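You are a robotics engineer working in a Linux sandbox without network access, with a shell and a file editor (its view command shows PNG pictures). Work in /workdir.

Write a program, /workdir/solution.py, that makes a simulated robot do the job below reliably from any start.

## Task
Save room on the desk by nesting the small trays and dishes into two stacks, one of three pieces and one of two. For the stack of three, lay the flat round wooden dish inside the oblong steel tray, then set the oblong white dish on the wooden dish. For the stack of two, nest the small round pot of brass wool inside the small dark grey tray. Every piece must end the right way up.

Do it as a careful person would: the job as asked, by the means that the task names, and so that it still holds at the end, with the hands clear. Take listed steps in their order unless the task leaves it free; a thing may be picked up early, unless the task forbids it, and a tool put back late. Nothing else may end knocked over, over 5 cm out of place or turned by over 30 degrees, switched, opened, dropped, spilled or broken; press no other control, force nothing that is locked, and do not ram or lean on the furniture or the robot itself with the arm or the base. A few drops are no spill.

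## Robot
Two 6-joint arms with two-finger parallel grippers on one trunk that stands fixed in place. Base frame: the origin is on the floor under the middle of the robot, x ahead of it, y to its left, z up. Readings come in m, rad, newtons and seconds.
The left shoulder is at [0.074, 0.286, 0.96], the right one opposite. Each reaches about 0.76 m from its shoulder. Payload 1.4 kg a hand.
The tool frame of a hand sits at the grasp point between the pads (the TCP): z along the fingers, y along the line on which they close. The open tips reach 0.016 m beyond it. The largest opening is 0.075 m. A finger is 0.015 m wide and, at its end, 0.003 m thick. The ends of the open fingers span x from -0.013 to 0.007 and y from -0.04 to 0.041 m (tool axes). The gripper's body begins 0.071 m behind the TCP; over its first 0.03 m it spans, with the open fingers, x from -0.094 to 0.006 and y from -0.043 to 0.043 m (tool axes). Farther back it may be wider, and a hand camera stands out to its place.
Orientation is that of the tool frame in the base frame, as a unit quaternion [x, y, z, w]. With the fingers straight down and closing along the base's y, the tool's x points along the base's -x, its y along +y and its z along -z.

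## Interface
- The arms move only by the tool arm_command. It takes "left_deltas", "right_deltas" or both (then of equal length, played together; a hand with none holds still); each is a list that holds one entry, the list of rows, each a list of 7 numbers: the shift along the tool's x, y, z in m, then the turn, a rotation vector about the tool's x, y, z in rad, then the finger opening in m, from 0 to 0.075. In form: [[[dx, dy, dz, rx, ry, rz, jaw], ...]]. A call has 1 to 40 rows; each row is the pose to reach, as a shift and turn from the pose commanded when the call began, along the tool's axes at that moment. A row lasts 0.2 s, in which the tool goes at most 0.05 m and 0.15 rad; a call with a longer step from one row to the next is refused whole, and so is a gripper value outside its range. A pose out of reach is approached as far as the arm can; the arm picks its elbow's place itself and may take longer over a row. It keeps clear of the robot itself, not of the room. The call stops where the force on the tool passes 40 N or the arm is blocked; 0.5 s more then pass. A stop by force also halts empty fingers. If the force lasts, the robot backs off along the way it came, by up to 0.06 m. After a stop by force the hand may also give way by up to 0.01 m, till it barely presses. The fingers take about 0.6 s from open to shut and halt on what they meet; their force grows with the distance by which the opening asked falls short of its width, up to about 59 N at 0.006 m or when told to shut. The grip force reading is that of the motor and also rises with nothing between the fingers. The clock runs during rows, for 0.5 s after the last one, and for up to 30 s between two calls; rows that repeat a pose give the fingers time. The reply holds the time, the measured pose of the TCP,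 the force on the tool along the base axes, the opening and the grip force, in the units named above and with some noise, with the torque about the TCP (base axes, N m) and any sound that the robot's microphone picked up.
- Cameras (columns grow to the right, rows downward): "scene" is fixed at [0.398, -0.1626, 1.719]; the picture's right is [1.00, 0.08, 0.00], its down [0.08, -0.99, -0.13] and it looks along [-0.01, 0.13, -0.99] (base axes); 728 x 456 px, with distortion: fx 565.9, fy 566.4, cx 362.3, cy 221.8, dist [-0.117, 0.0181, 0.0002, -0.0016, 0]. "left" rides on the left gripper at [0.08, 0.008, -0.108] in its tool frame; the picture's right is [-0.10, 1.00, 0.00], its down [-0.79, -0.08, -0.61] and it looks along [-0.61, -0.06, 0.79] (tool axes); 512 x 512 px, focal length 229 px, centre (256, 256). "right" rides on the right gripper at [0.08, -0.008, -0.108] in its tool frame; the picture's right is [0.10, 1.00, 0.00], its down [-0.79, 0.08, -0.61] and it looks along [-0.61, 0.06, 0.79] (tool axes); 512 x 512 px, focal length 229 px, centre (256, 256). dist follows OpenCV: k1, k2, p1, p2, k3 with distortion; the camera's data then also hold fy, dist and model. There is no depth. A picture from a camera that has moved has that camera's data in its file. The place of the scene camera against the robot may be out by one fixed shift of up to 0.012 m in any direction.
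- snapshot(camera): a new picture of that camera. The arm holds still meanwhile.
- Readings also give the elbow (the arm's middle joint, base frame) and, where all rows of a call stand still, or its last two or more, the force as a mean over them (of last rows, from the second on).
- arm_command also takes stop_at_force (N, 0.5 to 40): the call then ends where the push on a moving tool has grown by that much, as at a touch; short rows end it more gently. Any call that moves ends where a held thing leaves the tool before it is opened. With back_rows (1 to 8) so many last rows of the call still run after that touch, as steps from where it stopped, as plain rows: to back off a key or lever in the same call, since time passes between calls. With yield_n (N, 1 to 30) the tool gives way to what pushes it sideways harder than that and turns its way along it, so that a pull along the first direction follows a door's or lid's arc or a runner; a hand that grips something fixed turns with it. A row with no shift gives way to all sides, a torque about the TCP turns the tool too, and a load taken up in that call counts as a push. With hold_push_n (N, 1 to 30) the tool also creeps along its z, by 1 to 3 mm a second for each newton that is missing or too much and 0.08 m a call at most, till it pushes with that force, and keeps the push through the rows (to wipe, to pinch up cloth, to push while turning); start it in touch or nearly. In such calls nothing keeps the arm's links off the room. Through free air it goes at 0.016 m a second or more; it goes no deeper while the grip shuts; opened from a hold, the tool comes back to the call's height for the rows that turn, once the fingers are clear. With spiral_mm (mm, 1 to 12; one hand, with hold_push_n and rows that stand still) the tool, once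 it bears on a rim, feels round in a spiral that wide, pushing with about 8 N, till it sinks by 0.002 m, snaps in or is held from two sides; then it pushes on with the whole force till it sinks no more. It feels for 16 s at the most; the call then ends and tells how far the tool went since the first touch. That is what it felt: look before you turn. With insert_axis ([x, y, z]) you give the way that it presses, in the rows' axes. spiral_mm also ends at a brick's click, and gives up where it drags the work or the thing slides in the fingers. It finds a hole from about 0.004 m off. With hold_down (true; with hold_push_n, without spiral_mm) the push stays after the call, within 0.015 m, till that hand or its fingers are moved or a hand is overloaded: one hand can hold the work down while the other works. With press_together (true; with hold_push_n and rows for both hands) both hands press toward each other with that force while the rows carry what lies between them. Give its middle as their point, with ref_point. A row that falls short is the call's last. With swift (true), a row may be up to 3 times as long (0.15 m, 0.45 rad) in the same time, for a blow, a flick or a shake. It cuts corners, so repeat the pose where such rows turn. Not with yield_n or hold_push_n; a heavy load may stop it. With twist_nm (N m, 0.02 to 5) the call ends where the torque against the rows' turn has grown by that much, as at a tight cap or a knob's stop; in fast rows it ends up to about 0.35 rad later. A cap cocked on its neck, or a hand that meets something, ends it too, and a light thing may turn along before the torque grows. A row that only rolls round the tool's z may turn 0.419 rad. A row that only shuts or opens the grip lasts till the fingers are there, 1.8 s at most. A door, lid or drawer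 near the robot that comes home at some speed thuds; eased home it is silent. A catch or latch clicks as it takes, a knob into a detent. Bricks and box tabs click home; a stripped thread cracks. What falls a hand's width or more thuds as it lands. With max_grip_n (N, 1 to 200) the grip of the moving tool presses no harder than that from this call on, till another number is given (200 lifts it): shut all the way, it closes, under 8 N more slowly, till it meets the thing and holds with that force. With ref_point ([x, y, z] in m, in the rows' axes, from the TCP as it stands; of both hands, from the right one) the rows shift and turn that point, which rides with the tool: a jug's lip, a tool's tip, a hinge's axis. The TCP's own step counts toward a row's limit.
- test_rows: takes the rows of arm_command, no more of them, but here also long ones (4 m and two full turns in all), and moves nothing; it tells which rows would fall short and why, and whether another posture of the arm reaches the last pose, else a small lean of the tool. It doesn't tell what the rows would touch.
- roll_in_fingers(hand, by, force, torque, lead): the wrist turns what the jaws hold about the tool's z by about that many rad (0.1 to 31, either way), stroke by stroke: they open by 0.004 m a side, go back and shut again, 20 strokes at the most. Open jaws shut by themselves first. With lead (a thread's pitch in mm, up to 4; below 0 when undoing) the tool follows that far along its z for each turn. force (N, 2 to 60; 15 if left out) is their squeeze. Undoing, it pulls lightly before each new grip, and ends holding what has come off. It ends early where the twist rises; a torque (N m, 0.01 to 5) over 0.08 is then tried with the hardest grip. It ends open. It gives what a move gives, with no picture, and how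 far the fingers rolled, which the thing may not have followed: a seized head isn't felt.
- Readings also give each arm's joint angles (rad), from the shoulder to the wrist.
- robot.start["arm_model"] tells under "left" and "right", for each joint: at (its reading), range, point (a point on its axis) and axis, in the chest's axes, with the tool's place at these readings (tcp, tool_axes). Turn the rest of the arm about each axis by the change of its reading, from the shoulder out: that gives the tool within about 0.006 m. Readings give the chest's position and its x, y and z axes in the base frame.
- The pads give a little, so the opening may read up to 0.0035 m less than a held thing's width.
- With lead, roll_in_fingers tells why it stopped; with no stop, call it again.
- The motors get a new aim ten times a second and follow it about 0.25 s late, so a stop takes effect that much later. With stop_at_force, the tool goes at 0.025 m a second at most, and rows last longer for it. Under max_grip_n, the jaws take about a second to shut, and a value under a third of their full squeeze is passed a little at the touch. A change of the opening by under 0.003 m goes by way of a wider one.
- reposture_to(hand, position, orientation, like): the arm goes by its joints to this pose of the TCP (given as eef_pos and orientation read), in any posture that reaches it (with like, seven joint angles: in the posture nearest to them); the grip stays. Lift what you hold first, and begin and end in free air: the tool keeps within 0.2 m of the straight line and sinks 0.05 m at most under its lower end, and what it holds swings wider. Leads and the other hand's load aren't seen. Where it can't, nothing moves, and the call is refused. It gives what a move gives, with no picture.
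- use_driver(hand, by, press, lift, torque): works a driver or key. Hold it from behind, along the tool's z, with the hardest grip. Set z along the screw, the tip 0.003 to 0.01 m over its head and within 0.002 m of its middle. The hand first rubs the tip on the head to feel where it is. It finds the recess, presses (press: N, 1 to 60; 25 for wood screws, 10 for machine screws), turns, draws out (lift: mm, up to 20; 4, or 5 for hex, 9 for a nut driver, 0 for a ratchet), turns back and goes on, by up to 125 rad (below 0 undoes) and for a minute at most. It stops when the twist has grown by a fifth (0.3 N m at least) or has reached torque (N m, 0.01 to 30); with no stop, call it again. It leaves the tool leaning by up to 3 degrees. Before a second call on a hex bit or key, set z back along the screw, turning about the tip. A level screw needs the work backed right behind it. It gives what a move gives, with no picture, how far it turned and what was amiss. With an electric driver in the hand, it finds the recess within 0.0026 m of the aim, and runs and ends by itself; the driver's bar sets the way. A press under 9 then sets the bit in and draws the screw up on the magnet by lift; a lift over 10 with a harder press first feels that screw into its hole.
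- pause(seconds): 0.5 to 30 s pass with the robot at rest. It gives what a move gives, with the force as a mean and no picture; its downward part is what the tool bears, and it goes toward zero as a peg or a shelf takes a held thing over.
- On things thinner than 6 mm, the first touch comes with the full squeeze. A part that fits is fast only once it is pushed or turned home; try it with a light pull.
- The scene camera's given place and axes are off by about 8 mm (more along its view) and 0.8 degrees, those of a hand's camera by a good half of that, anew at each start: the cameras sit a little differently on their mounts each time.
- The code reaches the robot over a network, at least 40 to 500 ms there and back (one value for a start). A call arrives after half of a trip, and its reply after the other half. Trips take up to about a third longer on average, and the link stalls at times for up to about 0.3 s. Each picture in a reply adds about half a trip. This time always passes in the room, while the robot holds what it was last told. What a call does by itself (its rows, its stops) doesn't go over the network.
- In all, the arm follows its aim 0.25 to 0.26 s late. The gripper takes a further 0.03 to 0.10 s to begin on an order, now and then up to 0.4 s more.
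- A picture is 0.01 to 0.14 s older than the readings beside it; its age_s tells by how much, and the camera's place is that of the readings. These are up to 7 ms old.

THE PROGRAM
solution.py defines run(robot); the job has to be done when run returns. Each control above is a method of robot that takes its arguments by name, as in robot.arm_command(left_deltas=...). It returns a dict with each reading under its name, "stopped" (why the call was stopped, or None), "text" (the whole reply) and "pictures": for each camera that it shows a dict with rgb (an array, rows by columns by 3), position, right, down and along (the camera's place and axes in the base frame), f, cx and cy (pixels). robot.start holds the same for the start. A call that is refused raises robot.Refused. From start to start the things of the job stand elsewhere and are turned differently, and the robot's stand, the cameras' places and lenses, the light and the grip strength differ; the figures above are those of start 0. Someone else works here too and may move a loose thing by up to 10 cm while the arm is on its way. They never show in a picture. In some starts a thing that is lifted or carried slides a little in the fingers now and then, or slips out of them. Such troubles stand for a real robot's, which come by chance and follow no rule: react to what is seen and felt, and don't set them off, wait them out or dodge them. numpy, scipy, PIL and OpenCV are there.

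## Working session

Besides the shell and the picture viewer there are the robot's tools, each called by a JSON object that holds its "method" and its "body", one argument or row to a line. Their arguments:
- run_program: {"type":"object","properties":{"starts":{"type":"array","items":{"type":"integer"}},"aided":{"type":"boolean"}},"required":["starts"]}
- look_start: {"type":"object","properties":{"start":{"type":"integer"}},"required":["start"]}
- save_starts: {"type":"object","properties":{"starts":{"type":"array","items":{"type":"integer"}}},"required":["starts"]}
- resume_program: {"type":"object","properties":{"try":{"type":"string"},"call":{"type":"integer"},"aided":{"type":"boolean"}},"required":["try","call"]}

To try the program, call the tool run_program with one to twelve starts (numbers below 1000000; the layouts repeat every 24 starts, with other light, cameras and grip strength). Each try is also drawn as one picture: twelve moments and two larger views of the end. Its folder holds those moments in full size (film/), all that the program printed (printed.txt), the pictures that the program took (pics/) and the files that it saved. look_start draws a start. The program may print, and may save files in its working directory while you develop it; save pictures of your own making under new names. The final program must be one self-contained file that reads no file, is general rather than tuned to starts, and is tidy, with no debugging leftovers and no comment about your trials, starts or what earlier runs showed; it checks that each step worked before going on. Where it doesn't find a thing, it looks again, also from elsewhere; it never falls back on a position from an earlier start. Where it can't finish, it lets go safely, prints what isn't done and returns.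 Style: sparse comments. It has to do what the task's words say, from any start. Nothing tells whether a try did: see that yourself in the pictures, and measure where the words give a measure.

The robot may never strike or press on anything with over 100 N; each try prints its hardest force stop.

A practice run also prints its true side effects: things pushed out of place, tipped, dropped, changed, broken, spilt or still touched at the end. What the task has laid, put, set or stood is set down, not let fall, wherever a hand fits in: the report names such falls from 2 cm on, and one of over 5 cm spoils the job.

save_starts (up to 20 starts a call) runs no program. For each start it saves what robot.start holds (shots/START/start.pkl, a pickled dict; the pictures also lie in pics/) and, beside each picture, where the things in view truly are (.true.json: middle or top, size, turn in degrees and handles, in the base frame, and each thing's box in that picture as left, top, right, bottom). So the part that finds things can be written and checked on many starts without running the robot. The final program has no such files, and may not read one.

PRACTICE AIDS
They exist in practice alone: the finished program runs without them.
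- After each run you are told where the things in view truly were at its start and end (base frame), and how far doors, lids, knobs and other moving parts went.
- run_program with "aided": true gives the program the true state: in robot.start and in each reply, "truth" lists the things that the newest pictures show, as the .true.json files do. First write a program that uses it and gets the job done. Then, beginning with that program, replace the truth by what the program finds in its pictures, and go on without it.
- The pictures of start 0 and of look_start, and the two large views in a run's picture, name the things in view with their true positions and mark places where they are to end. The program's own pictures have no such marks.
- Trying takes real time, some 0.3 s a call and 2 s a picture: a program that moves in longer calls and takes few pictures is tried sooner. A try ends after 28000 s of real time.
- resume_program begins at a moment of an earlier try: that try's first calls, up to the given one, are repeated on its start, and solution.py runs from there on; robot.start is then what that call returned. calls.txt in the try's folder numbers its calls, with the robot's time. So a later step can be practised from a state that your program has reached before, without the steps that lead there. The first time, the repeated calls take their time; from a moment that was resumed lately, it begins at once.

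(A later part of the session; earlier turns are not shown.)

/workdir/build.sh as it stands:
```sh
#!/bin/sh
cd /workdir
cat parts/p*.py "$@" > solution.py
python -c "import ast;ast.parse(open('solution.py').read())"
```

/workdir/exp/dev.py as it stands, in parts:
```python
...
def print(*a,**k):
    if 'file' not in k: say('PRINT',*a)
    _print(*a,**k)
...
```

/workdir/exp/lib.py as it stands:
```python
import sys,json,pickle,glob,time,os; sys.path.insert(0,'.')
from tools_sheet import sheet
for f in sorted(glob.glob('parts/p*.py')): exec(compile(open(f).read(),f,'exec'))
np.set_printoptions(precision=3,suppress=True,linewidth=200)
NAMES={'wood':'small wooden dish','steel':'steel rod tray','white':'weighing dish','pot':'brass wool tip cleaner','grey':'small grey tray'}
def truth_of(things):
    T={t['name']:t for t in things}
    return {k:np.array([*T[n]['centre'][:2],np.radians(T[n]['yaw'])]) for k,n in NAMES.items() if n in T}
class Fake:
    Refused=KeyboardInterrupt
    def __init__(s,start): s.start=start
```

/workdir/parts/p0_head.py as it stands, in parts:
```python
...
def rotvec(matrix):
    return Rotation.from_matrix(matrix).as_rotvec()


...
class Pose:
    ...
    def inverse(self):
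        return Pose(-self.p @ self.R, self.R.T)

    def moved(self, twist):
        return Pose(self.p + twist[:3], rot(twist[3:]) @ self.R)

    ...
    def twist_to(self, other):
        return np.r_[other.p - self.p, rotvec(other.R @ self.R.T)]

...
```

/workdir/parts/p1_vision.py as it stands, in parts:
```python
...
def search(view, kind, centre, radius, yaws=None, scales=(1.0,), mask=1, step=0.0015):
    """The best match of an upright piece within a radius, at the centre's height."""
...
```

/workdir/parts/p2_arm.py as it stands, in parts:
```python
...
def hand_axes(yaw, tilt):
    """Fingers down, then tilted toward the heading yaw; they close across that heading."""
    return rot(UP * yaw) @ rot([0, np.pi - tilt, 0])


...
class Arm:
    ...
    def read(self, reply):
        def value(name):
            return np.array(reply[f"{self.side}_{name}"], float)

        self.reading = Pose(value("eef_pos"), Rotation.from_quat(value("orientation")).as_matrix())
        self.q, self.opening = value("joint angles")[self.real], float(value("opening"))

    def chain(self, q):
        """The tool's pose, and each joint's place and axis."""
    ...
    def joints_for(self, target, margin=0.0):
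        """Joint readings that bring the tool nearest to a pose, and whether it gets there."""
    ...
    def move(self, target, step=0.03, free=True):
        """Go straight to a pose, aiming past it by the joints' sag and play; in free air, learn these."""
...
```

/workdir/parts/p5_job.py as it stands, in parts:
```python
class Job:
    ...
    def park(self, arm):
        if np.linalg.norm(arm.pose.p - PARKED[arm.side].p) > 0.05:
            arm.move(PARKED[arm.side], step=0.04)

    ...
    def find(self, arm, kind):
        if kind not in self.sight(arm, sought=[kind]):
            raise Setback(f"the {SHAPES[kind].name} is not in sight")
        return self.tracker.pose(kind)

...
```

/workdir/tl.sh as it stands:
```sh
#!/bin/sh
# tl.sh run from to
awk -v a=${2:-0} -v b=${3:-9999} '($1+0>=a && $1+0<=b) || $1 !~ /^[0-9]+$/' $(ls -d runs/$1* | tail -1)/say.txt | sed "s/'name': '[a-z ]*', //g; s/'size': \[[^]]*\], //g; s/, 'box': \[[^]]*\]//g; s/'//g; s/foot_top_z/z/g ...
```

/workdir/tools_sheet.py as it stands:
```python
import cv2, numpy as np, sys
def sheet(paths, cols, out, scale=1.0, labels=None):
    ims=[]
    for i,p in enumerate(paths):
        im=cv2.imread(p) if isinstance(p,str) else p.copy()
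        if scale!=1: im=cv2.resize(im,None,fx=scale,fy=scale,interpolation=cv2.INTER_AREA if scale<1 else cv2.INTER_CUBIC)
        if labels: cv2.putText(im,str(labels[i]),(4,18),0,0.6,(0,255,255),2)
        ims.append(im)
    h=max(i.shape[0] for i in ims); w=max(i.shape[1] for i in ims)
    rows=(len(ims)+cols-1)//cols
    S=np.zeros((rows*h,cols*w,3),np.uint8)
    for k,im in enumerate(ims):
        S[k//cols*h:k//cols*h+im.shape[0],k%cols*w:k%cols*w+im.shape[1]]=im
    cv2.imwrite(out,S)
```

View /workdir/viz/a.jpg

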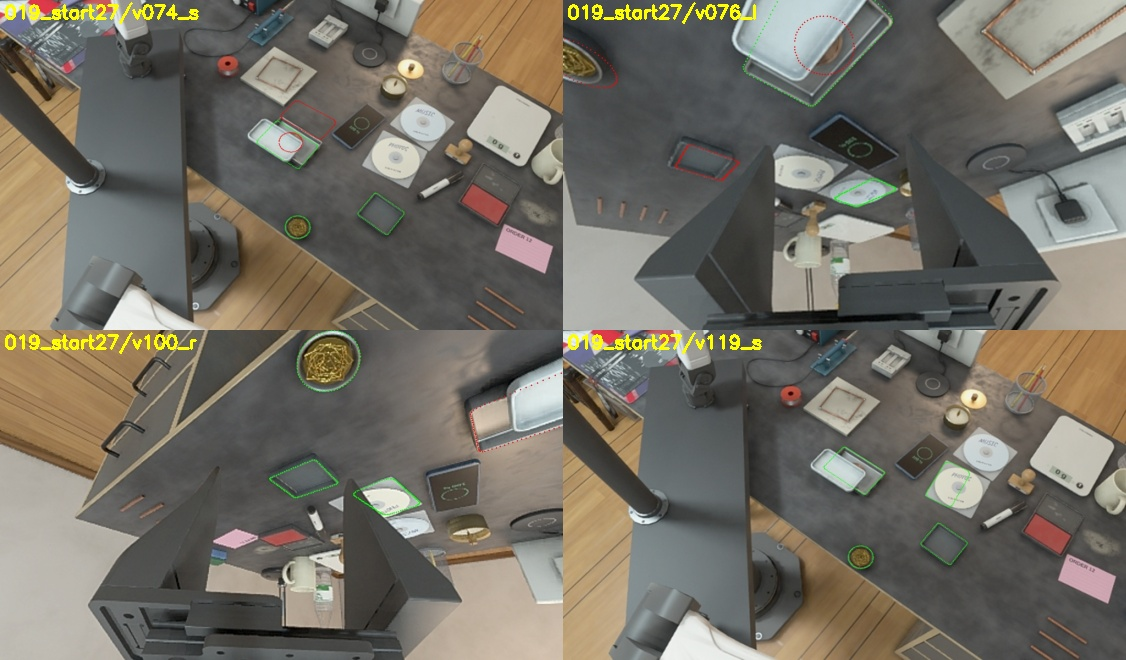

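```bash
cd /workdir; W=170 ./tl.sh 019_start34 45 112 | grep -v "jaw . 75.0 -> 7"; echo; W=150 ./tl.sh 019_start32 | grep -B3 -A16 STOPPED
```

```text
 45 look l white q0.90 z0.0 l0.0 e(-8.5,1.6,0.0)0.6 T0
 46   move l to (223.5,138.5,45.0) err (-0.3,0.7,20.6) (-0.3,-0.2,-0.0) e2.38 F [0.4, -0.3, 1.6] open 30.3 
 47   move l to (223.5,138.5,45.0) err (-1.0,1.4,19.1) (-0.0,0.0,-0.0) e2.38 F [-0.2, 0.6, 1.0] open 30.3 
 48   move l to (223.5,138.5,45.0) err (0.3,-0.4,19.6) (-0.2,0.1,-0.0) e2.38 F [-0.8, 0.4, 1.9] open 30.3 
 49   move l to (223.5,138.5,45.0) err (0.7,-0.1,19.4) (-0.2,-0.1,0.1) e2.38 F [0.8, -0.4, 1.8] open 30.3 
 50   move l to (223.5,138.5,23.0) err (1.0,-0.3,41.4) (-0.3,-0.0,-0.3) e2.38 F [0.5, -0.5, 1.4] open 30.3 contact
 51   move l to (223.5,138.5,18.0) err (1.0,-0.2,46.4) (-0.2,-0.1,-0.3) e2.38 F [-0.3, 0.7, 2.3] open 30.3 contact
 52 look l white q0.95 z0.0 l0.0 e(-8.5,1.6,0.0)0.6 T0
 53   move l to (223.5,138.5,45.0) err (0.9,-0.6,19.0) (-0.3,-0.1,-0.3) e2.38 F [0.0, -0.9, 1.7] open 30.3 
 54   move l to (223.5,138.5,45.0) err (1.2,-0.7,18.4) (-0.3,-0.0,-0.5) e2.38 F [0.7, -1.4, 1.9] open 30.3 
 55   move l to (223.5,138.5,45.0) err (2.3,-1.7,18.7) (-0.4,-0.2,-0.5) e2.38 F [0.5, 0.0, 1.9] open 30.3 
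 56   move l to (223.5,138.5,45.0) err (2.6,-2.5,18.8) (-0.4,-0.2,-0.5) e2.37 F [0.2, 0.2, 2.0] open 30.3 
 57   move l to (223.5,138.5,23.0) err (2.9,-2.8,40.1) (-0.5,-0.2,-0.5) e2.37 F [-0.2, -0.2, 1.5] open 30.3 contact
 57 PRINT Setback: row 1 steps farther than a row can; nothing moved.
 58   jaw l 30.0 -> 30.3 0.1 F [-0.8, 1.0, 1.6] z 63.0
 59   move l to (226.4,135.7,93.1) err (-0.1,0.1,-30.1) (-0.0,0.0,0.0) e2.37 F [0.6, 0.2, 1.4] open 30.3 
 61   move l to (229.5,133.8,118.4) err (-0.7,-1.1,-39.1) (1.4,1.0,0.3) e2.31 F [1.6, 0.1, -2.1] open 75.1 
 64   move l to (300.0,420.0,250.0) err (-72.0,-287.2,-174.5) (-0.3,1.2,-133.3) e2.31 F [-0.7, 4.7, 0.3] open 75.1 
 65 look s wood q0.80 z5.7 l2.0 e(-7.9,1.2,2.2) T0|pot q0.98 z0.1 l0.1 e(-8.1,1.4,0.1) T0|white MISSING|steel q0.95 z-0.1 l0.0 e(-8.2,1.5,-0.1)-0.1 T0|grey q1.00 z-0.1 l0
 66   move l to (380.0,120.0,170.0) err (-152.0,12.6,-94.5) (23.0,15.6,-114.4) e2.31 F [0.2, 1.2, 0.7] open 75.1 
 67 look l white q0.92 z-0.0 l0.0 e(-8.8,0.8,-0.0)0.4 T0
 68   move l to (300.0,420.0,250.0) err (-72.1,-287.4,-174.0) (-0.4,1.1,-133.3) e2.31 F [0.1, 1.6, 1.6] open 75.1 
 69 look s wood q0.78 z5.7 l2.0 e(-7.9,1.2,2.2) T0|pot|steel|grey
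 69 PLAN white  left tilt 0 family 2 cost 0.28
 70   move l to (283.2,107.8,173.0) err (-55.3,24.7,-96.9) (0.7,0.6,0.5) e2.31 F [-0.3, 1.4, 1.4] open 75.1 
 71 look l white q0.90 z-0.0 l0.0 e(-8.8,0.8,-0.0)0.4 T0
 71 PLAN white  left tilt 0 family 2 cost 0.28
 72   move l to (283.2,107.8,103.0) err (-55.2,24.6,-27.0) (0.7,0.6,0.5) e2.31 F [-0.5, 1.4, 1.0] open 75.1 
 73 look l white q0.95 z-0.0 l0.0 e(-8.8,0.8,-0.0)0.4 T0
 73 PRINT Setback: row 1 steps farther than a row can; nothing moved.
 74   jaw l 30.0 -> 30.3 0.2 F [-0.3, -0.1, 1.1] z 76.1
 76   move l to (228.5,132.3,131.2) err (-0.3,0.4,-55.0) (-0.0,0.0,0.0) e2.31 F [1.0, 0.8, 0.1] open 75.0 
 79   move l to (300.0,420.0,250.0) err (-71.8,-287.2,-173.9) (-0.1,1.0,-133.3) e2.31 F [-0.5, -0.7, 0.1] open 75.0 
 80 look s wood q0.75 z5.7 l2.0 e(-7.9,1.2,2.2) T0|pot q0.95 z0.1 l0.1 e(-8.1,1.4,0.1) T0|white MISSING|steel q0.96 z-0.1 l0.0 e(-8.2,1.5,-0.1)-0.1 T0|grey q1.00 z-0.1 l0
 81   move l to (380.0,120.0,170.0) err (-151.9,12.8,-94.0) (23.3,15.4,-114.4) e2.31 F [-0.4, 0.5, 0.1] open 75.0 
 82 look l white q0.87 z0.0 l0.0 e(-8.7,0.8,0.0)0.5 T0
 83   move l to (300.0,420.0,250.0) err (-72.0,-287.2,-174.1) (-0.0,1.0,-133.3) e2.31 F [0.2, -0.4, 0.9] open 75.0 
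 84 look s wood q0.78 z5.7 l2.0 e(-8.0,1.1,2.2) T0|pot|steel|grey
 84 PLAN white  right tilt 8 family 0 cost 0.29
 85   move r to (277.9,97.0,172.9) err (2.8,-159.1,11.2) (-1.2,2.6,-23.1) e1.67 F [-0.5, -0.6, 0.0] open 74.9 
 86 look r wood q0.62 z5.5 l2.1 e(-8.2,1.1,2.0) T0|pot|white q0.60 z0.0 l0.0 e(-8.4,2.2,0.0)0.5 T0|steel
 86 PLAN white  right tilt 8 family 0 cost 0.29
 87   move r to (280.3,102.8,103.3) err (1.1,-166.7,81.5) (-1.0,1.8,-23.2) e1.67 F [-1.2, -2.1, -1.0] open 74.9 
 88 look r wood q0.63 z5.4 l2.3 e(-8.3,1.1,1.9) T0|pot|white q0.67 z0.0 l0.0 e(-8.3,1.9,0.0)0.6 T0|steel
 89   move r to (281.8,105.0,63.5) err (-0.6,-168.8,120.3) (-1.2,1.4,-23.3) e1.67 F [-2.2, -3.5, -0.2] open 30.2 
 90 look r pot|white q0.59 z0.0 l0.0 e(-8.2,1.8,0.0)0.6 T0|steel
 91   move r to (282.4,106.1,45.6) err (-0.6,-144.8,116.6) (-1.5,1.4,-19.8) e1.64 F [-3.1, -3.9, -1.9] open 30.2 
 92   move r to (282.4,106.1,45.6) err (-1.0,-144.5,115.7) (-1.5,1.5,-19.8) e1.64 F [-2.2, -2.6, -1.1] open 30.2 
 93   move r to (282.4,106.1,45.6) err (-1.0,-144.5,115.7) (-1.5,1.5,-19.7) e1.64 F [-2.6, -3.2, -1.3] open 30.2 
 94   move r to (282.4,106.1,45.6) err (-0.9,-144.4,115.7) (-1.5,1.5,-19.7) e1.64 F [-3.0, -3.0, -0.6] open 30.2 
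 96   move r to (283.1,107.5,23.7) err (-1.6,-145.6,137.7) (-1.5,1.5,-19.7) e1.64 F [-2.9, -3.0, -0.4] open 30.2 contact
 98   move r to (283.1,107.5,18.7) err (-1.6,-145.5,142.7) (-1.5,1.5,-19.7) e1.64 F [-2.1, -2.5, -0.6] open 30.2 contact
 99 look r pot|white q0.68 z0.0 l0.0 e(-8.1,1.7,0.0)0.6 T0|steel
100   move r to (282.4,106.0,45.6) err (-0.5,-144.1,115.1) (-1.5,1.3,-19.8) e1.63 F [-2.4, -2.6, -0.9] open 30.2 
101   move r to (282.4,106.0,45.6) err (-0.5,-144.0,115.1) (-1.5,1.3,-19.8) e1.63 F [-2.4, -2.0, -1.0] open 30.2 
102   move r to (282.4,106.0,45.6) err (-0.5,-144.0,115.1) (-1.5,1.3,-19.8) e1.63 F [-1.2, -2.6, -1.1] open 30.2 
103   move r to (282.4,106.0,45.6) err (-0.3,-143.8,115.3) (-1.5,1.3,-19.8) e1.63 F [-0.9, -2.0, -1.0] open 30.2 
105   move r to (283.1,107.4,23.7) err (-0.8,-145.1,137.2) (-1.5,1.3,-19.8) e1.63 F [-1.7, -2.3, -0.8] open 30.2 contact
107   move r to (283.1,107.4,18.7) err (-0.8,-145.1,142.3) (-1.4,1.2,-19.8) e1.63 F [-2.6, -2.7, -0.6] open 30.2 contact
108 look r pot|white q0.68 z0.0 l0.0 e(-8.1,1.8,0.0)0.6 T0|steel|grey
109   move r to (282.5,106.1,45.6) err (0.4,-143.9,115.4) (-1.5,1.4,-19.7) e1.63 F [-1.2, -2.8, -0.8] open 30.2 
110   move r to (282.5,106.1,45.6) err (0.4,-143.8,115.4) (-1.5,1.4,-19.7) e1.63 F [-1.6, -2.1, -0.7] open 30.2 
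111   move r to (282.5,106.1,45.6) err (0.4,-143.8,115.4) (-1.5,1.4,-19.7) e1.63 F [-2.0, -2.2, 0.1] open 30.2 
112   move r to (282.5,106.1,45.6) err (0.5,-143.9,115.4) (-1.5,1.4,-19.7) e1.63 F [-1.6, -2.3, 0.2] open 30.2 

 87   move r to (355.8,-75.4,27.6) err (-0.0,-0.2,-0.8) (0.0,-0.1,0.1) e1.93 F [-0.8, -0.3, 1.6] open 68.8 contact
 88 look r pot q0.87 z0.1 l0.1 e(-3.7,2.5,0.1) T0
 89   jaw r 0.0 -> 54.5 50.4 F [-1.2, -0.5, 1.9] z 25.0
 90 STOPPED stopped in row 7 (right hand): the held thing left the tool; the commanded pose is now the measured one
 90 PRINT Setback: the right arm was stopped (stopped in row 7 (right hand): the held thing left the tool; the commanded pose is now the measured one)
 91   jaw l 75.0 -> 74.8 0.0 F [-0.1, 0.4, -0.2] z 251.8
 92   jaw l 75.0 -> 74.8 0.0 F [-0.6, 0.1, 0.6] z 251.8
 93   jaw r 5.1 -> 5.9 0.0 F [-0.2, 0.0, -0.4] z 58.4
 94   move r to (357.9,-75.0,88.4) err (-1.2,-0.2,-2.4) (-0.0,-0.0,0.1) e1.84 F [0.6, -0.2, -2.4] open 5.9 
 95   jaw r 75.0 -> 75.1 0.0 F [0.1, 0.1, -1.8] z 86.2
 96   move r to (351.1,-79.5,140.2) err (2.2,1.3,-0.1) (-0.3,0.4,0.2) e1.74 F [1.3, 0.1, -1.9] open 75.1 
 97   move r to (300.0,-450.0,230.0) err (-2.0,0.4,-1.7) (-0.6,-0.8,-0.2) e1.61 F [-1.9, 2.5, -2.3] open 75.1 
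 98 MOVED pot (0.0,-3.0,0.0) -1 T 0
 98 look s pot q0.97 z29.7 l1.0 e(-0.3,-1.2,29.7) T0|white q0.98 z14.5 l5.9 e(-4.7,4.9,0.5)0.2 T6|steel MISSING|grey q0.98 z-0.1 l0.0 e(-3.9,4.8,-0.1)
 98 PLAN pot  right tilt 22 family 0 cost 1.07
 99   move r to (333.8,-99.5,201.3) err (0.2,2.4,0.6) (0.3,0.7,0.0) e1.84 F [0.3, -1.4, -0.4] open 75.1 
100 look r pot q1.00 z0.2 l1.2 e(-4.4,4.6,0.2) T0|white q0.97 z14.5 l5.9 e(-4.6,4.9,0.5)0.2 T6|grey
100 PLAN pot  right tilt 22 family 0 cost 1.08
101   move r to (343.2,-86.6,105.0) err (-0.4,0.0,-1.9) (-0.5,-0.2,-0.2) e2.04 F [-0.3, -0.1, 1.3] open 75.1 
102 look r pot q0.85 z0.5 l1.0 e(-4.5,4.6,0.5) T0|white q0.93 z14.5 l5.9 e(-4.6,4.9,0.5)0.2 T6
```

```bash
cd /workdir; W=170 ./tl.sh 019_start34 36 45; python - <<'E'
import pickle,re
D=pickle.load(open('runs/019_start34/rec.pkl','rb'))
for n in (40,42,44,46,50,59,61,62,63,64,66,85,87):
    name,kw,r=D['calls'][n-1]
    t=r['text']; print(n,name,t[:t.find('\n')][:500]); 
    s='left' if n<85 else 'right'
    print('   ',r[s+'_joint angles'],r[s+'_elbow'],r[s+'_eef_pos'],r['t'])
print(D['start']['arm_model']['left']['range'])
print(D['calls'][45][2]['text'][:1500])
E
```

```text
 36 look r wood q0.82 z6.3 l2.2 e(-8.5,1.4,2.8) T0|pot|steel q0.92 z-0.1 l0.0 e(-8.4,1.6,-0.1)-0.0 T0|grey
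 36 SEATED wood (0.3,-0.8,6.3) (-1.8,-1.2)  true (-0.7,0.8,3.5) tilt 0
 37   move r to (300.0,-450.0,230.0) err (-0.7,0.5,-0.2) (-0.2,-0.2,-0.0) e1.58 F [-3.8, 2.3, -2.1] open 74.9 
 38 look s wood q0.85 z6.0 l2.0 e(-8.4,1.3,2.5) T0|pot q0.98 z0.0 l0.1 e(-8.2,1.4,0.0) T0|white q0.93 z-0.0 l0.0 e(-9.2,1.6,-0.0)0.6 T0|steel q0.96 z-0.1 l0.0 e(-8.6,1.5,
 39 look s wood q0.82 z5.9 l1.9 e(-8.4,1.2,2.4) T0|pot|white|steel|grey
 39 PLAN white  left tilt 0 family 3 cost 0.27
 40   move l to (222.7,138.5,173.0) err (2.0,0.3,-1.4) (0.4,0.1,0.7) e2.10 F [-0.3, 1.8, 0.1] open 74.8 
 41 look l wood q0.73 z5.7 l1.9 e(-7.9,1.3,2.2) T0|white q0.94 z0.0 l0.0 e(-8.5,1.7,0.0)0.6 T0|steel
 41 PLAN white  left tilt 0 family 3 cost 0.28
 42   move l to (223.5,138.6,103.0) err (0.4,-3.3,1.5) (-0.6,-0.4,0.0) e2.29 F [0.2, 0.6, 1.8] open 74.8 
 43 look l white q0.89 z0.0 l0.0 e(-8.5,1.6,0.0)0.6 T0
 44   move l to (223.5,138.5,63.0) err (2.4,-1.4,19.4) (-0.5,-0.3,-0.0) e2.34 F [0.8, 0.4, 1.3] open 30.3 
 45 look l white q0.90 z0.0 l0.0 e(-8.5,1.6,0.0)0.6 T0
40 arm_command t: 89.8
    [0.939, -0.047, 0.0, 2.101, 1.059, 1.574, -1.065] [0.0649, 0.2934, 1.225] [0.2317, 0.1313, 0.9223] 89.8
42 arm_command t: 93.9
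    [0.942, 0.042, 0.0, 2.293, 0.757, 1.567, -1.077] [0.0793, 0.2764, 1.2232] [0.2316, 0.1283, 0.856] 93.9
44 arm_command t: 96.7
    [0.944, 0.096, 0.0, 2.342, 0.663, 1.571, -1.079] [0.0874, 0.2615, 1.2245] [0.2313, 0.1294, 0.834] 96.7
46 arm_command t: 99.1
    [0.948, 0.133, 0.0, 2.384, 0.588, 1.571, -1.073] [0.0899, 0.2578, 1.2222] [0.2285, 0.1317, 0.8173] 99.1
50 arm_command t: 105.3
    [0.946, 0.141, 0.0, 2.381, 0.585, 1.569, -1.082] [0.0927, 0.2529, 1.2201] [0.2298, 0.1307, 0.8161] 105.3
59 arm_command t: 115.8
    [0.946, 0.152, 0.0, 2.374, 0.578, 1.569, -1.084] [0.0936, 0.253, 1.2216] [0.2317, 0.1288, 0.815] 115.8
61 arm_command t: 119.1
    [0.944, 0.134, 0.0, 2.311, 0.674, 1.571, -1.077] [0.0957, 0.2545, 1.2232] [0.2342, 0.1258, 0.8314] 119.1
62 arm_command t: 120.3
    [0.944, 0.134, 0.0, 2.311, 0.674, 1.571, -1.077] [0.0957, 0.2545, 1.2232] [0.2342, 0.1257, 0.8314] 120.3
63 arm_command t: 121.4
    [0.944, 0.134, 0.0, 2.309, 0.674, 1.571, -1.077] [0.0957, 0.2545, 1.2232] [0.2343, 0.1256, 0.8314] 121.4
64 arm_command t: 122.4
    [0.946, 0.152, 0.0, 2.311, 0.667, 1.571, -1.068] [0.095, 0.2508, 1.2201] [0.2333, 0.1259, 0.8275] 122.4
66 arm_command t: 126.7
    [0.946, 0.152, 0.0, 2.311, 0.667, 1.571, -1.068] [0.095, 0.2508, 1.2201] [0.2334, 0.1257, 0.8275] 126.7
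85 arm_command t: 160.4
    [0.787, 0.274, 0.0, 1.672, 1.054, 1.538, 0.094] [0.1264, -0.2355, 1.2156] [0.2871, -0.0578, 0.9364] 160.4
87 arm_command t: 163.9
    [0.787, 0.274, 0.0, 1.672, 1.054, 1.538, 0.094] [0.1264, -0.2355, 1.2156] [0.2873, -0.0578, 0.9364] 163.9
[[-2.58309, 3.01942], [-1.53589, 2.05949], [0.0, 0.0], [0.03491, 3.05433], [-1.53589, 1.53589], [0.03491, 3.10669], [-2.05949, 2.05949]]
t: 99.1
left_eef_pos: [0.2285, 0.1317, 0.8173]
left_orientation: [0.847, 0.531, 0.001, 0.019]
left_force: [0.4, -0.3, 1.6]
left_wrist_torque: [0.03, 0.06, -0.04]
left_opening: 0.0303
left_finger_force: 0.0
left_joint angles: [0.948, 0.133, 0.0, 2.384, 0.588, 1.571, -1.073]
left_elbow: [0.0899, 0.2578, 1.2222]
left hand out of reach, approached as far as the arm can: row 5 (row 5: the arm would meet the robot's body; short by 0.005 m and 0.0 rad)
right_eef_pos: [0.3078, -0.4554, 0.9808]
right_orientation: [0.154, 0.988, 0.004, 0.015]
right_force: [-1.9, 1.1, -1.5]
right_wrist_torque: [-0.03, -0.03, -0.03]
right_opening: 0.0749
right_finger_force: 0.0
right_joint angles: [-0.536, 0.216, 0.0, 1.576, 1.323, 1.552, -0.225]
right_elbow: [0.1252, -0.3387, 1.2189]
left joints allow a turn about the tool's z of: [0.0, -3.316]
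chest position: [-0.0, -0.0001, 0.96]
chest axes: [[1.0, 0.0, 0.0], [0.0, 1.0, 0.0], [0.0, 0.0, 1.0]]
```

View /workdir/runs/019_start34/film.png

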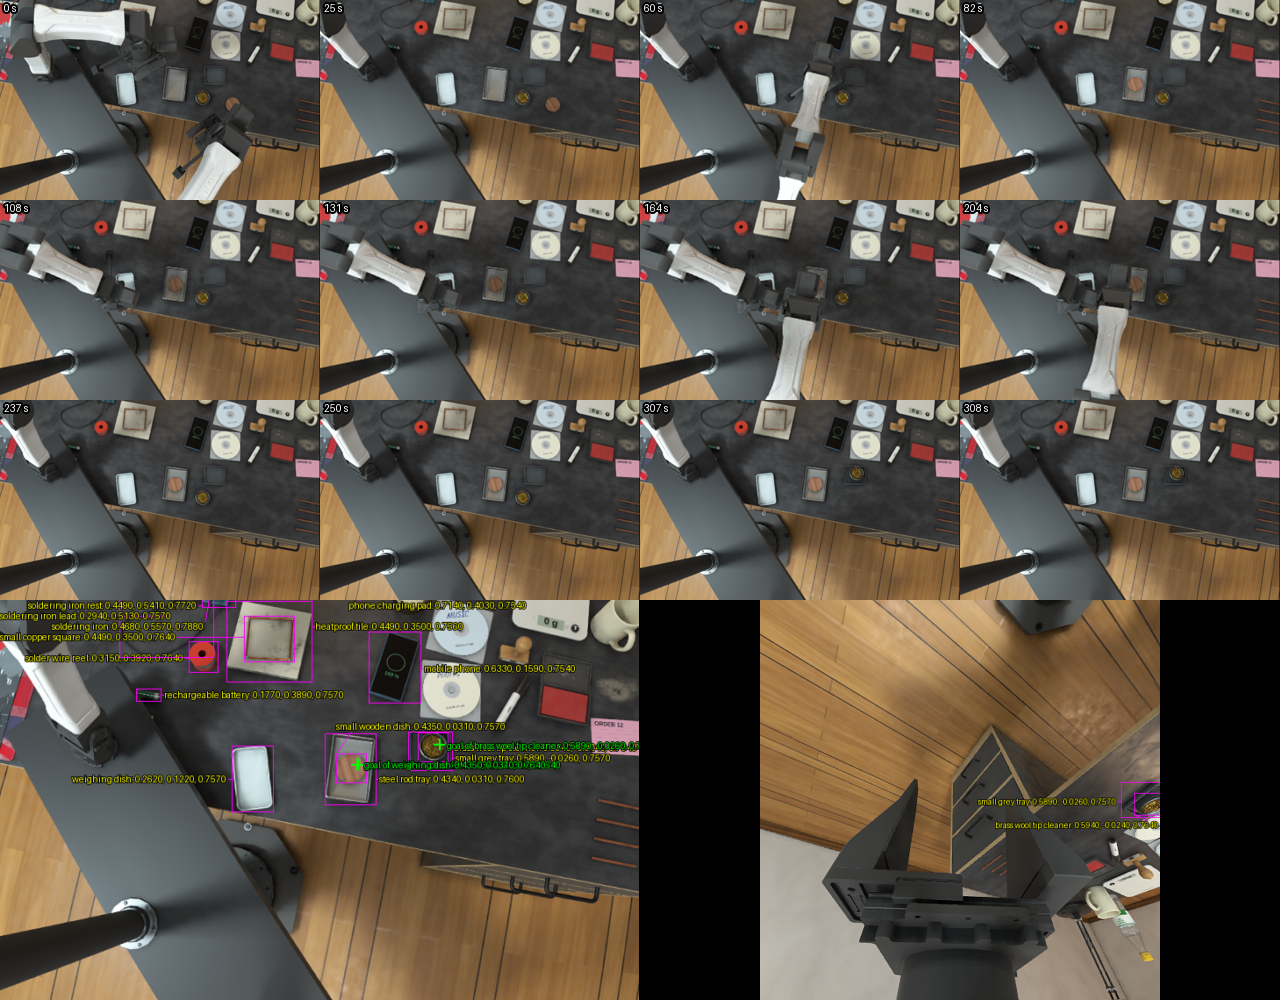

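```bash
cd /workdir; cat > exp/body.py <<'E'

import pickle,re
def run(robot):
    job=Job(robot); out=[]
    for a in job.arms.values(): job.park(a)
    first=True
    for side,ys in (('left',(0.12,-0.02)),('right',(0.0,))):
        arm=job.arms[side]; arm.move(Pose([0.38,0.1 if side=='left' else -0.1,0.95],hand_axes(0,0)))
        here=arm.chain(arm.aim)[0]
        for y in ys:
          for yaw in range(-180,180,30):
            for tilt in (-15,0,20):
              for z in (0.77,0.84,0.93):
                if tilt and z!=0.77: continue
                R=hand_axes(np.radians(yaw),np.radians(tilt)); xs=np.arange(0.36,0.135,-0.006)
                mid=Pose([0.36,y,z],R)
                if not arm.joints_for(mid,0.02)[1]: continue
                tw=here.twist_to(mid)
                path=[here.moved(tw/2)]+[Pose([x,y,z],R) for x in xs]
                rows=[[*s.p,*rotvec(s.R),0.03] for s in (here.inverse()@p for p in path)]
                try: r=robot.test_rows(**{side+'_deltas':[np.array(rows).tolist()]})
                except robot.Refused as e: r={'text':'REF '+str(e)}
                if first: print(r); first=False
                out.append((side,y,yaw,tilt,z,r['text']))
        job.park(arm)
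    pickle.dump(out,open('body.pkl','wb'))
E
./build.sh exp/body.py
```

```text
(no output)
```

{"method": "run_program", "body": {
  "starts": [34],
  "aided": true
}}

```text
start 34: the program ran to its end; ended at 49 s after 125 calls; force stops 0; side effects: none; picture: runs/020_start34/film.png
truly, at the start (base frame, m): small wooden dish middle [0.581, -0.163, 0.753], turned 93.0 degrees; steel rod tray middle [0.434, 0.031, 0.76], turned -131.0 degrees; weighing dish middle [0.262, 0.122, 0.757], turned 63.0 degrees; brass wool tip cleaner middle [0.493, -0.073, 0.76], turned 95.0 degrees; small grey tray middle [0.588, -0.027, 0.757], turned 145.0 degrees; small copper square middle [0.449, 0.35, 0.764], turned -37.0 degrees; solder wire reel middle [0.315, 0.392, 0.764], turned -45.0 degrees; heatproof tile middle [0.449, 0.35, 0.756], turned -45.0 degrees; rechargeable battery middle [0.177, 0.389, 0.757], turned -45.0 degrees; mobile phone middle [0.633, 0.159, 0.754], turned -52.0 degrees; soldering iron lead middle [0.294, 0.513, 0.757]; photos disc middle [0.704, 0.053, 0.756], turned -25.0 degrees; photos disc holder middle [0.704, 0.053, 0.754], turned -38.0 degrees
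truly, at the end (base frame, m): small wooden dish middle [0.581, -0.163, 0.753], turned 93.0 degrees; steel rod tray middle [0.434, 0.031, 0.76], turned -131.0 degrees; weighing dish middle [0.262, 0.122, 0.757], turned 63.0 degrees; brass wool tip cleaner middle [0.493, -0.073, 0.76], turned 95.0 degrees; small grey tray middle [0.588, -0.027, 0.757], turned 145.0 degrees; solder wire reel middle [0.315, 0.392, 0.764], turned -45.0 degrees; soldering iron lead middle [0.294, 0.513, 0.757]; rechargeable battery middle [0.177, 0.389, 0.757], turned -45.0 degrees; soldering iron middle [0.468, 0.557, 0.788], turned -45.0 degrees; small copper square middle [0.449, 0.35, 0.764], turned -37.0 degrees; heatproof tile middle [0.449, 0.35, 0.756], turned -45.0 degrees; soldering iron rest middle [0.449, 0.541, 0.772], turned -45.0 degrees; battery charger middle [0.612, 0.499, 0.763], turned -45.0 degrees
{'stopped': None, 'text': "left hand would fall short: row 15, 16, 17, 18, 19, 20, 21, 22, 23, 24, 25, 26, 27, 28, 29, 30, 31, 32, 33, 34, 35, 36, 37, 38, 39 (row 15: the arm would meet the robot's body; short by 0.006 m and 0.0 rad; no clear posture reaches the last pose from here)", 'left hand would fall short': "row 15, 16, 17, 18, 19, 20, 21, 22, 23, 24, 25, 26, 27, 28, 29, 30, 31, 32, 33, 34, 35, 36, 37, 38, 39 (row 15: the arm would meet the robot's body; short by 0.006 m and 0.0 rad; no clear posture reaches the last pose from here)", 'truth': [{'name': 'small wooden dish', 'centre': [0.581, -0.163, 0.753], 'size': [0.058, 0.058, 0.007], 'yaw': 93.0, 'tilt': 0, 'foot_top_z': [0.75, 0.757]}, {'name': 'steel rod tray', 'centre': [0.434, 0.031, 0.76], 'size': [0.13, 0.085, 0.02], 'yaw': -131.0, 'tilt': 0, 'foot_top_z': [0.75, 0.77]}, {'name': 'weighing dish', 'centre':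 [0.262, 0.122, 0.757], 'size': [0.125, 0.07, 0.014], 'yaw': 63.0, 'tilt': 0, 'foot_top_z': [0.75, 0.764]}, {'name': 'brass wool tip cleaner', 'centre': [0.493, -0.073, 0.76], 'size': [0.056, 0.055, 0.02], 'yaw': 95.0, 'tilt': 0, 'foot_top_z': [0.75, 0.77]}, {'name': 'small grey tray', 'centre': [0.588, -0.027, 0.757], 'size': [0.085, 0.075, 0.014], 'yaw': 145.0, 'tilt': 0, 'foot_top_z': [0.75, 0.764]}, {'name': 'small copper square', 'centre': [0.449, 0.35, 0.764], 'size': [0.095, 0.095, 0.005], 'yaw': -37.0, 'tilt': 0, 'foot_top_z': [0.762, 0.767]}, {'name': 'mobile phone', 'centre': [0.633, 0.159, 0.754], 'size': [0.07, 0.146, 0.008], 'yaw': -52.0, 'tilt': 0, 'foot_top_z': [0.75, 0.758]}, {'name': 'heatproof tile', 'centre': [0.449, 0.35, 0.756], 'size': [0.15, 0.15, 0.012], 'yaw': -45.0, 'tilt': 0, 'foot_top_z': [0.75, 0.762]}, {'name': 'solder wire reel', 'centre': [0.315, 0.392, 0.764], 'size': [0.054, 0.053, 0.028], 'yaw': -45.0, 'tilt': 0, 'foot_top_z': [0.75, 0.778]}, {'name': 'photos disc', 'centre': [0.704, 0.053, 0.756], 'size': [0.12, 0.12, 0.001], 'yaw': -25.0, 'tilt': 0, 'foot_top_z': [0.755, 0.756]}, {'name': 'photos disc holder', 'centre': [0.704, 0.053, 0.754], 'size': [0.126, 0.126, 0.009], 'yaw': -38.0, 'tilt': 0, 'foot_top_z': [0.75, 0.759]}, {'name': 'rechargeable battery', 'centre': [0.177, 0.389, 0.757], 'size': [0.05, 0.014, 0.014], 'yaw': -45.0, 'tilt': 0, 'foot_top_z': [0.75, 0.764]}, {'name': 'tin candle', 'centre': [0.75, 0.269, 0.765], 'size': [0.07, 0.068, 0.03], 'yaw': -45.0, 'tilt': 0, 'foot_top_z': [0.75, 0.78]}], 'pictures': {}}
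```

```bash
cd /workdir; cat > exp/bodyfit.py <<'E'
exec(open('exp/lib.py').read())
import re
out=pickle.load(open('runs/020_start34/body.pkl','rb')); xs=np.arange(0.36,0.135,-0.006); rows={}
for side,y,yaw,tilt,z,t in out:
    m=re.search(r'\(row (\d+): ([^;]*);(?: short by ([\d.]+) m)?',t)
    if m: 
        n=int(m.group(1)); v='%3.0f%s'%((xs[max(n-2,0)]+float(m.group(3) or 0))*1e3,'' if 'body' in m.group(2) else '*') if n>1 else 'r1'
    else: v='ok'
    rows.setdefault((side,y,tilt,z),{})[yaw]=v
print(' '*28,' '.join('%5d'%a for a in range(-180,180,30)))
for k,v in rows.items(): print('%-28s'%(k,),' '.join('%5s'%v.get(a,'-') for a in range(-180,180,30)))
print(set(re.findall(r'row \d+: ([^;]*);',' '.join(o[-1] for o in out))))
E
python exp/bodyfit.py
```

```text
                              -180  -150  -120   -90   -60   -30     0    30    60    90   120   150
('left', 0.12, -15, 0.77)        -   288   272   227   215   189   165   189   213  241*     -     -
('left', 0.12, 0, 0.77)          -   276   264   227   221   200   172   200   220  313*     -     -
('left', 0.12, 0, 0.84)          -   219   223   212   209   193   172   193   209  313*     -     -
('left', 0.12, 0, 0.93)          -    ok    ok    ok    ok    ok    ok    ok    ok  313*     -     -
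('left', 0.12, 20, 0.77)         -     -   252   227   233   284   302   291   249     -     -     -
('left', -0.02, -15, 0.77)       -   288   271   227     -     -   164   189   213     -     -     -
('left', -0.02, 0, 0.77)         -   275   264   227   221   200   172   200   220     -     -     -
('left', -0.02, 0, 0.84)         -   219   223   212   208   193   171   193  212*     -     -     -
('left', -0.02, 0, 0.93)         -    ok    ok    ok     -     -    ok    ok  212*     -     -     -
('left', -0.02, 20, 0.77)        -   255   251   227   232   283   301   291  284*     -     -     -
('right', 0.0, -15, 0.77)        -     -     -     -   214   190   166   190   215   228   272   288
('right', 0.0, 0, 0.77)          -     -     -     -   221   200   172   202   222   228   264   276
('right', 0.0, 0, 0.84)          -     -     -     -   209   194   172   194   209   213   223   219
('right', 0.0, 0, 0.93)          -     -     -     -  200*    ok    ok    ok    ok    ok    ok    ok
('right', 0.0, 20, 0.77)         -     -     -     -  272*   292   302   284   233   228   253   255
{"the arm would meet the robot's body", 'joint 6 at its end (1 is at the shoulder)'}
```

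```bash
cd /workdir; python - <<'E'
import pickle,re,glob
for f in sorted(glob.glob('runs/01[89]*/rec.pkl')):
    D=pickle.load(open(f,'rb')); t0=0; n=0
    for i,(name,kw,r) in enumerate(D['calls'],1):
        m=re.search(r'(\w+) hand out of reach.*',r['text'])
        if m and n<(14 if '34' in f else 6):
            n+=1; rows=list(kw.values())[0][0]
            print(f[5:-8],i,'rows',len(rows),'dt %.1f'%(r['t']-t0),m.group(0)[:170].replace('hand out of reach, approached as far as the arm can',''))
            if n==1 and '34' in f: print([k for k in r if 'reach' in k])
        t0=r['t']
E
```

```text
Traceback (most recent call last):
  File "<stdin>", line 10, in <module>
KeyError: 't'
```

```bash
cd /workdir; python - <<'E'
import pickle,re,glob
for f in sorted(glob.glob('runs/01[89]*/rec.pkl')):
    D=pickle.load(open(f,'rb')); t0=0; n=0
    for i,(name,kw,r) in enumerate(D['calls'],1):
        m=re.search(r'(\w+) hand out of reach.*',r['text'])
        if m and n<(14 if '34' in f else 6):
            n+=1; rows=list(kw.values())[0][0]
            print(f[5:-8],i,'rows',len(rows),'dt %.1f'%(r['t']-t0),m.group(0)[:170].replace('hand out of reach, approached as far as the arm can',''))
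            if n==1 and '34' in f: print([k for k in r if 'reach' in k])
        t0=r.get('t',t0)
E
```

```text
019_start34 44 rows 5 dt 2.8 left : row 4 (row 4: the arm would meet the robot's body; short by 0.019 m and 0.0 rad)
['left hand out of reach, approached as far as the arm can']
019_start34 46 rows 7 dt 2.4 left : row 5 (row 5: the arm would meet the robot's body; short by 0.005 m and 0.0 rad)
019_start34 47 rows 5 dt 1.5 left : row 4 (row 4: the arm would meet the robot's body; short by 0.011 m and 0.0 rad)
019_start34 48 rows 5 dt 1.6 left : row 4 (row 4: the arm would meet the robot's body; short by 0.011 m and 0.0 rad)
019_start34 49 rows 5 dt 1.6 left : row 4 (row 4: the arm would meet the robot's body; short by 0.011 m and 0.0 rad)
019_start34 50 rows 10 dt 1.5 left : row 4 (row 4: the arm would meet the robot's body; short by 0.004 m and 0.0 rad)
019_start34 51 rows 10 dt 1.0 left : row 1 (row 1: the arm would meet the robot's body; short by 0.031 m and 0.017 rad)
019_start34 53 rows 5 dt 1.4 left : row 1 (row 1: the arm would meet the robot's body; short by 0.033 m and 0.017 rad)
019_start34 54 rows 5 dt 1.5 left : row 4 (row 4: the arm would meet the robot's body; short by 0.011 m and 0.0 rad)
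019_start34 55 rows 5 dt 1.4 left : row 3 (row 3: the arm would meet the robot's body; short by 0.003 m and 0.0 rad)
019_start34 56 rows 5 dt 1.3 left : row 3 (row 3: the arm would meet the robot's body; short by 0.003 m and 0.0 rad)
019_start34 57 rows 9 dt 1.6 left : row 4 (row 4: the arm would meet the robot's body; short by 0.006 m and 0.0 rad)
019_start34 59 rows 8 dt 0.9 left : row 1 (row 1: the arm would meet the robot's body; short by 0.014 m and 0.0 rad)
019_start34 64 rows 27 dt 1.0 left : row 1 (row 1: the arm would meet the robot's body; short by 0.038 m and 0.105 rad)
```

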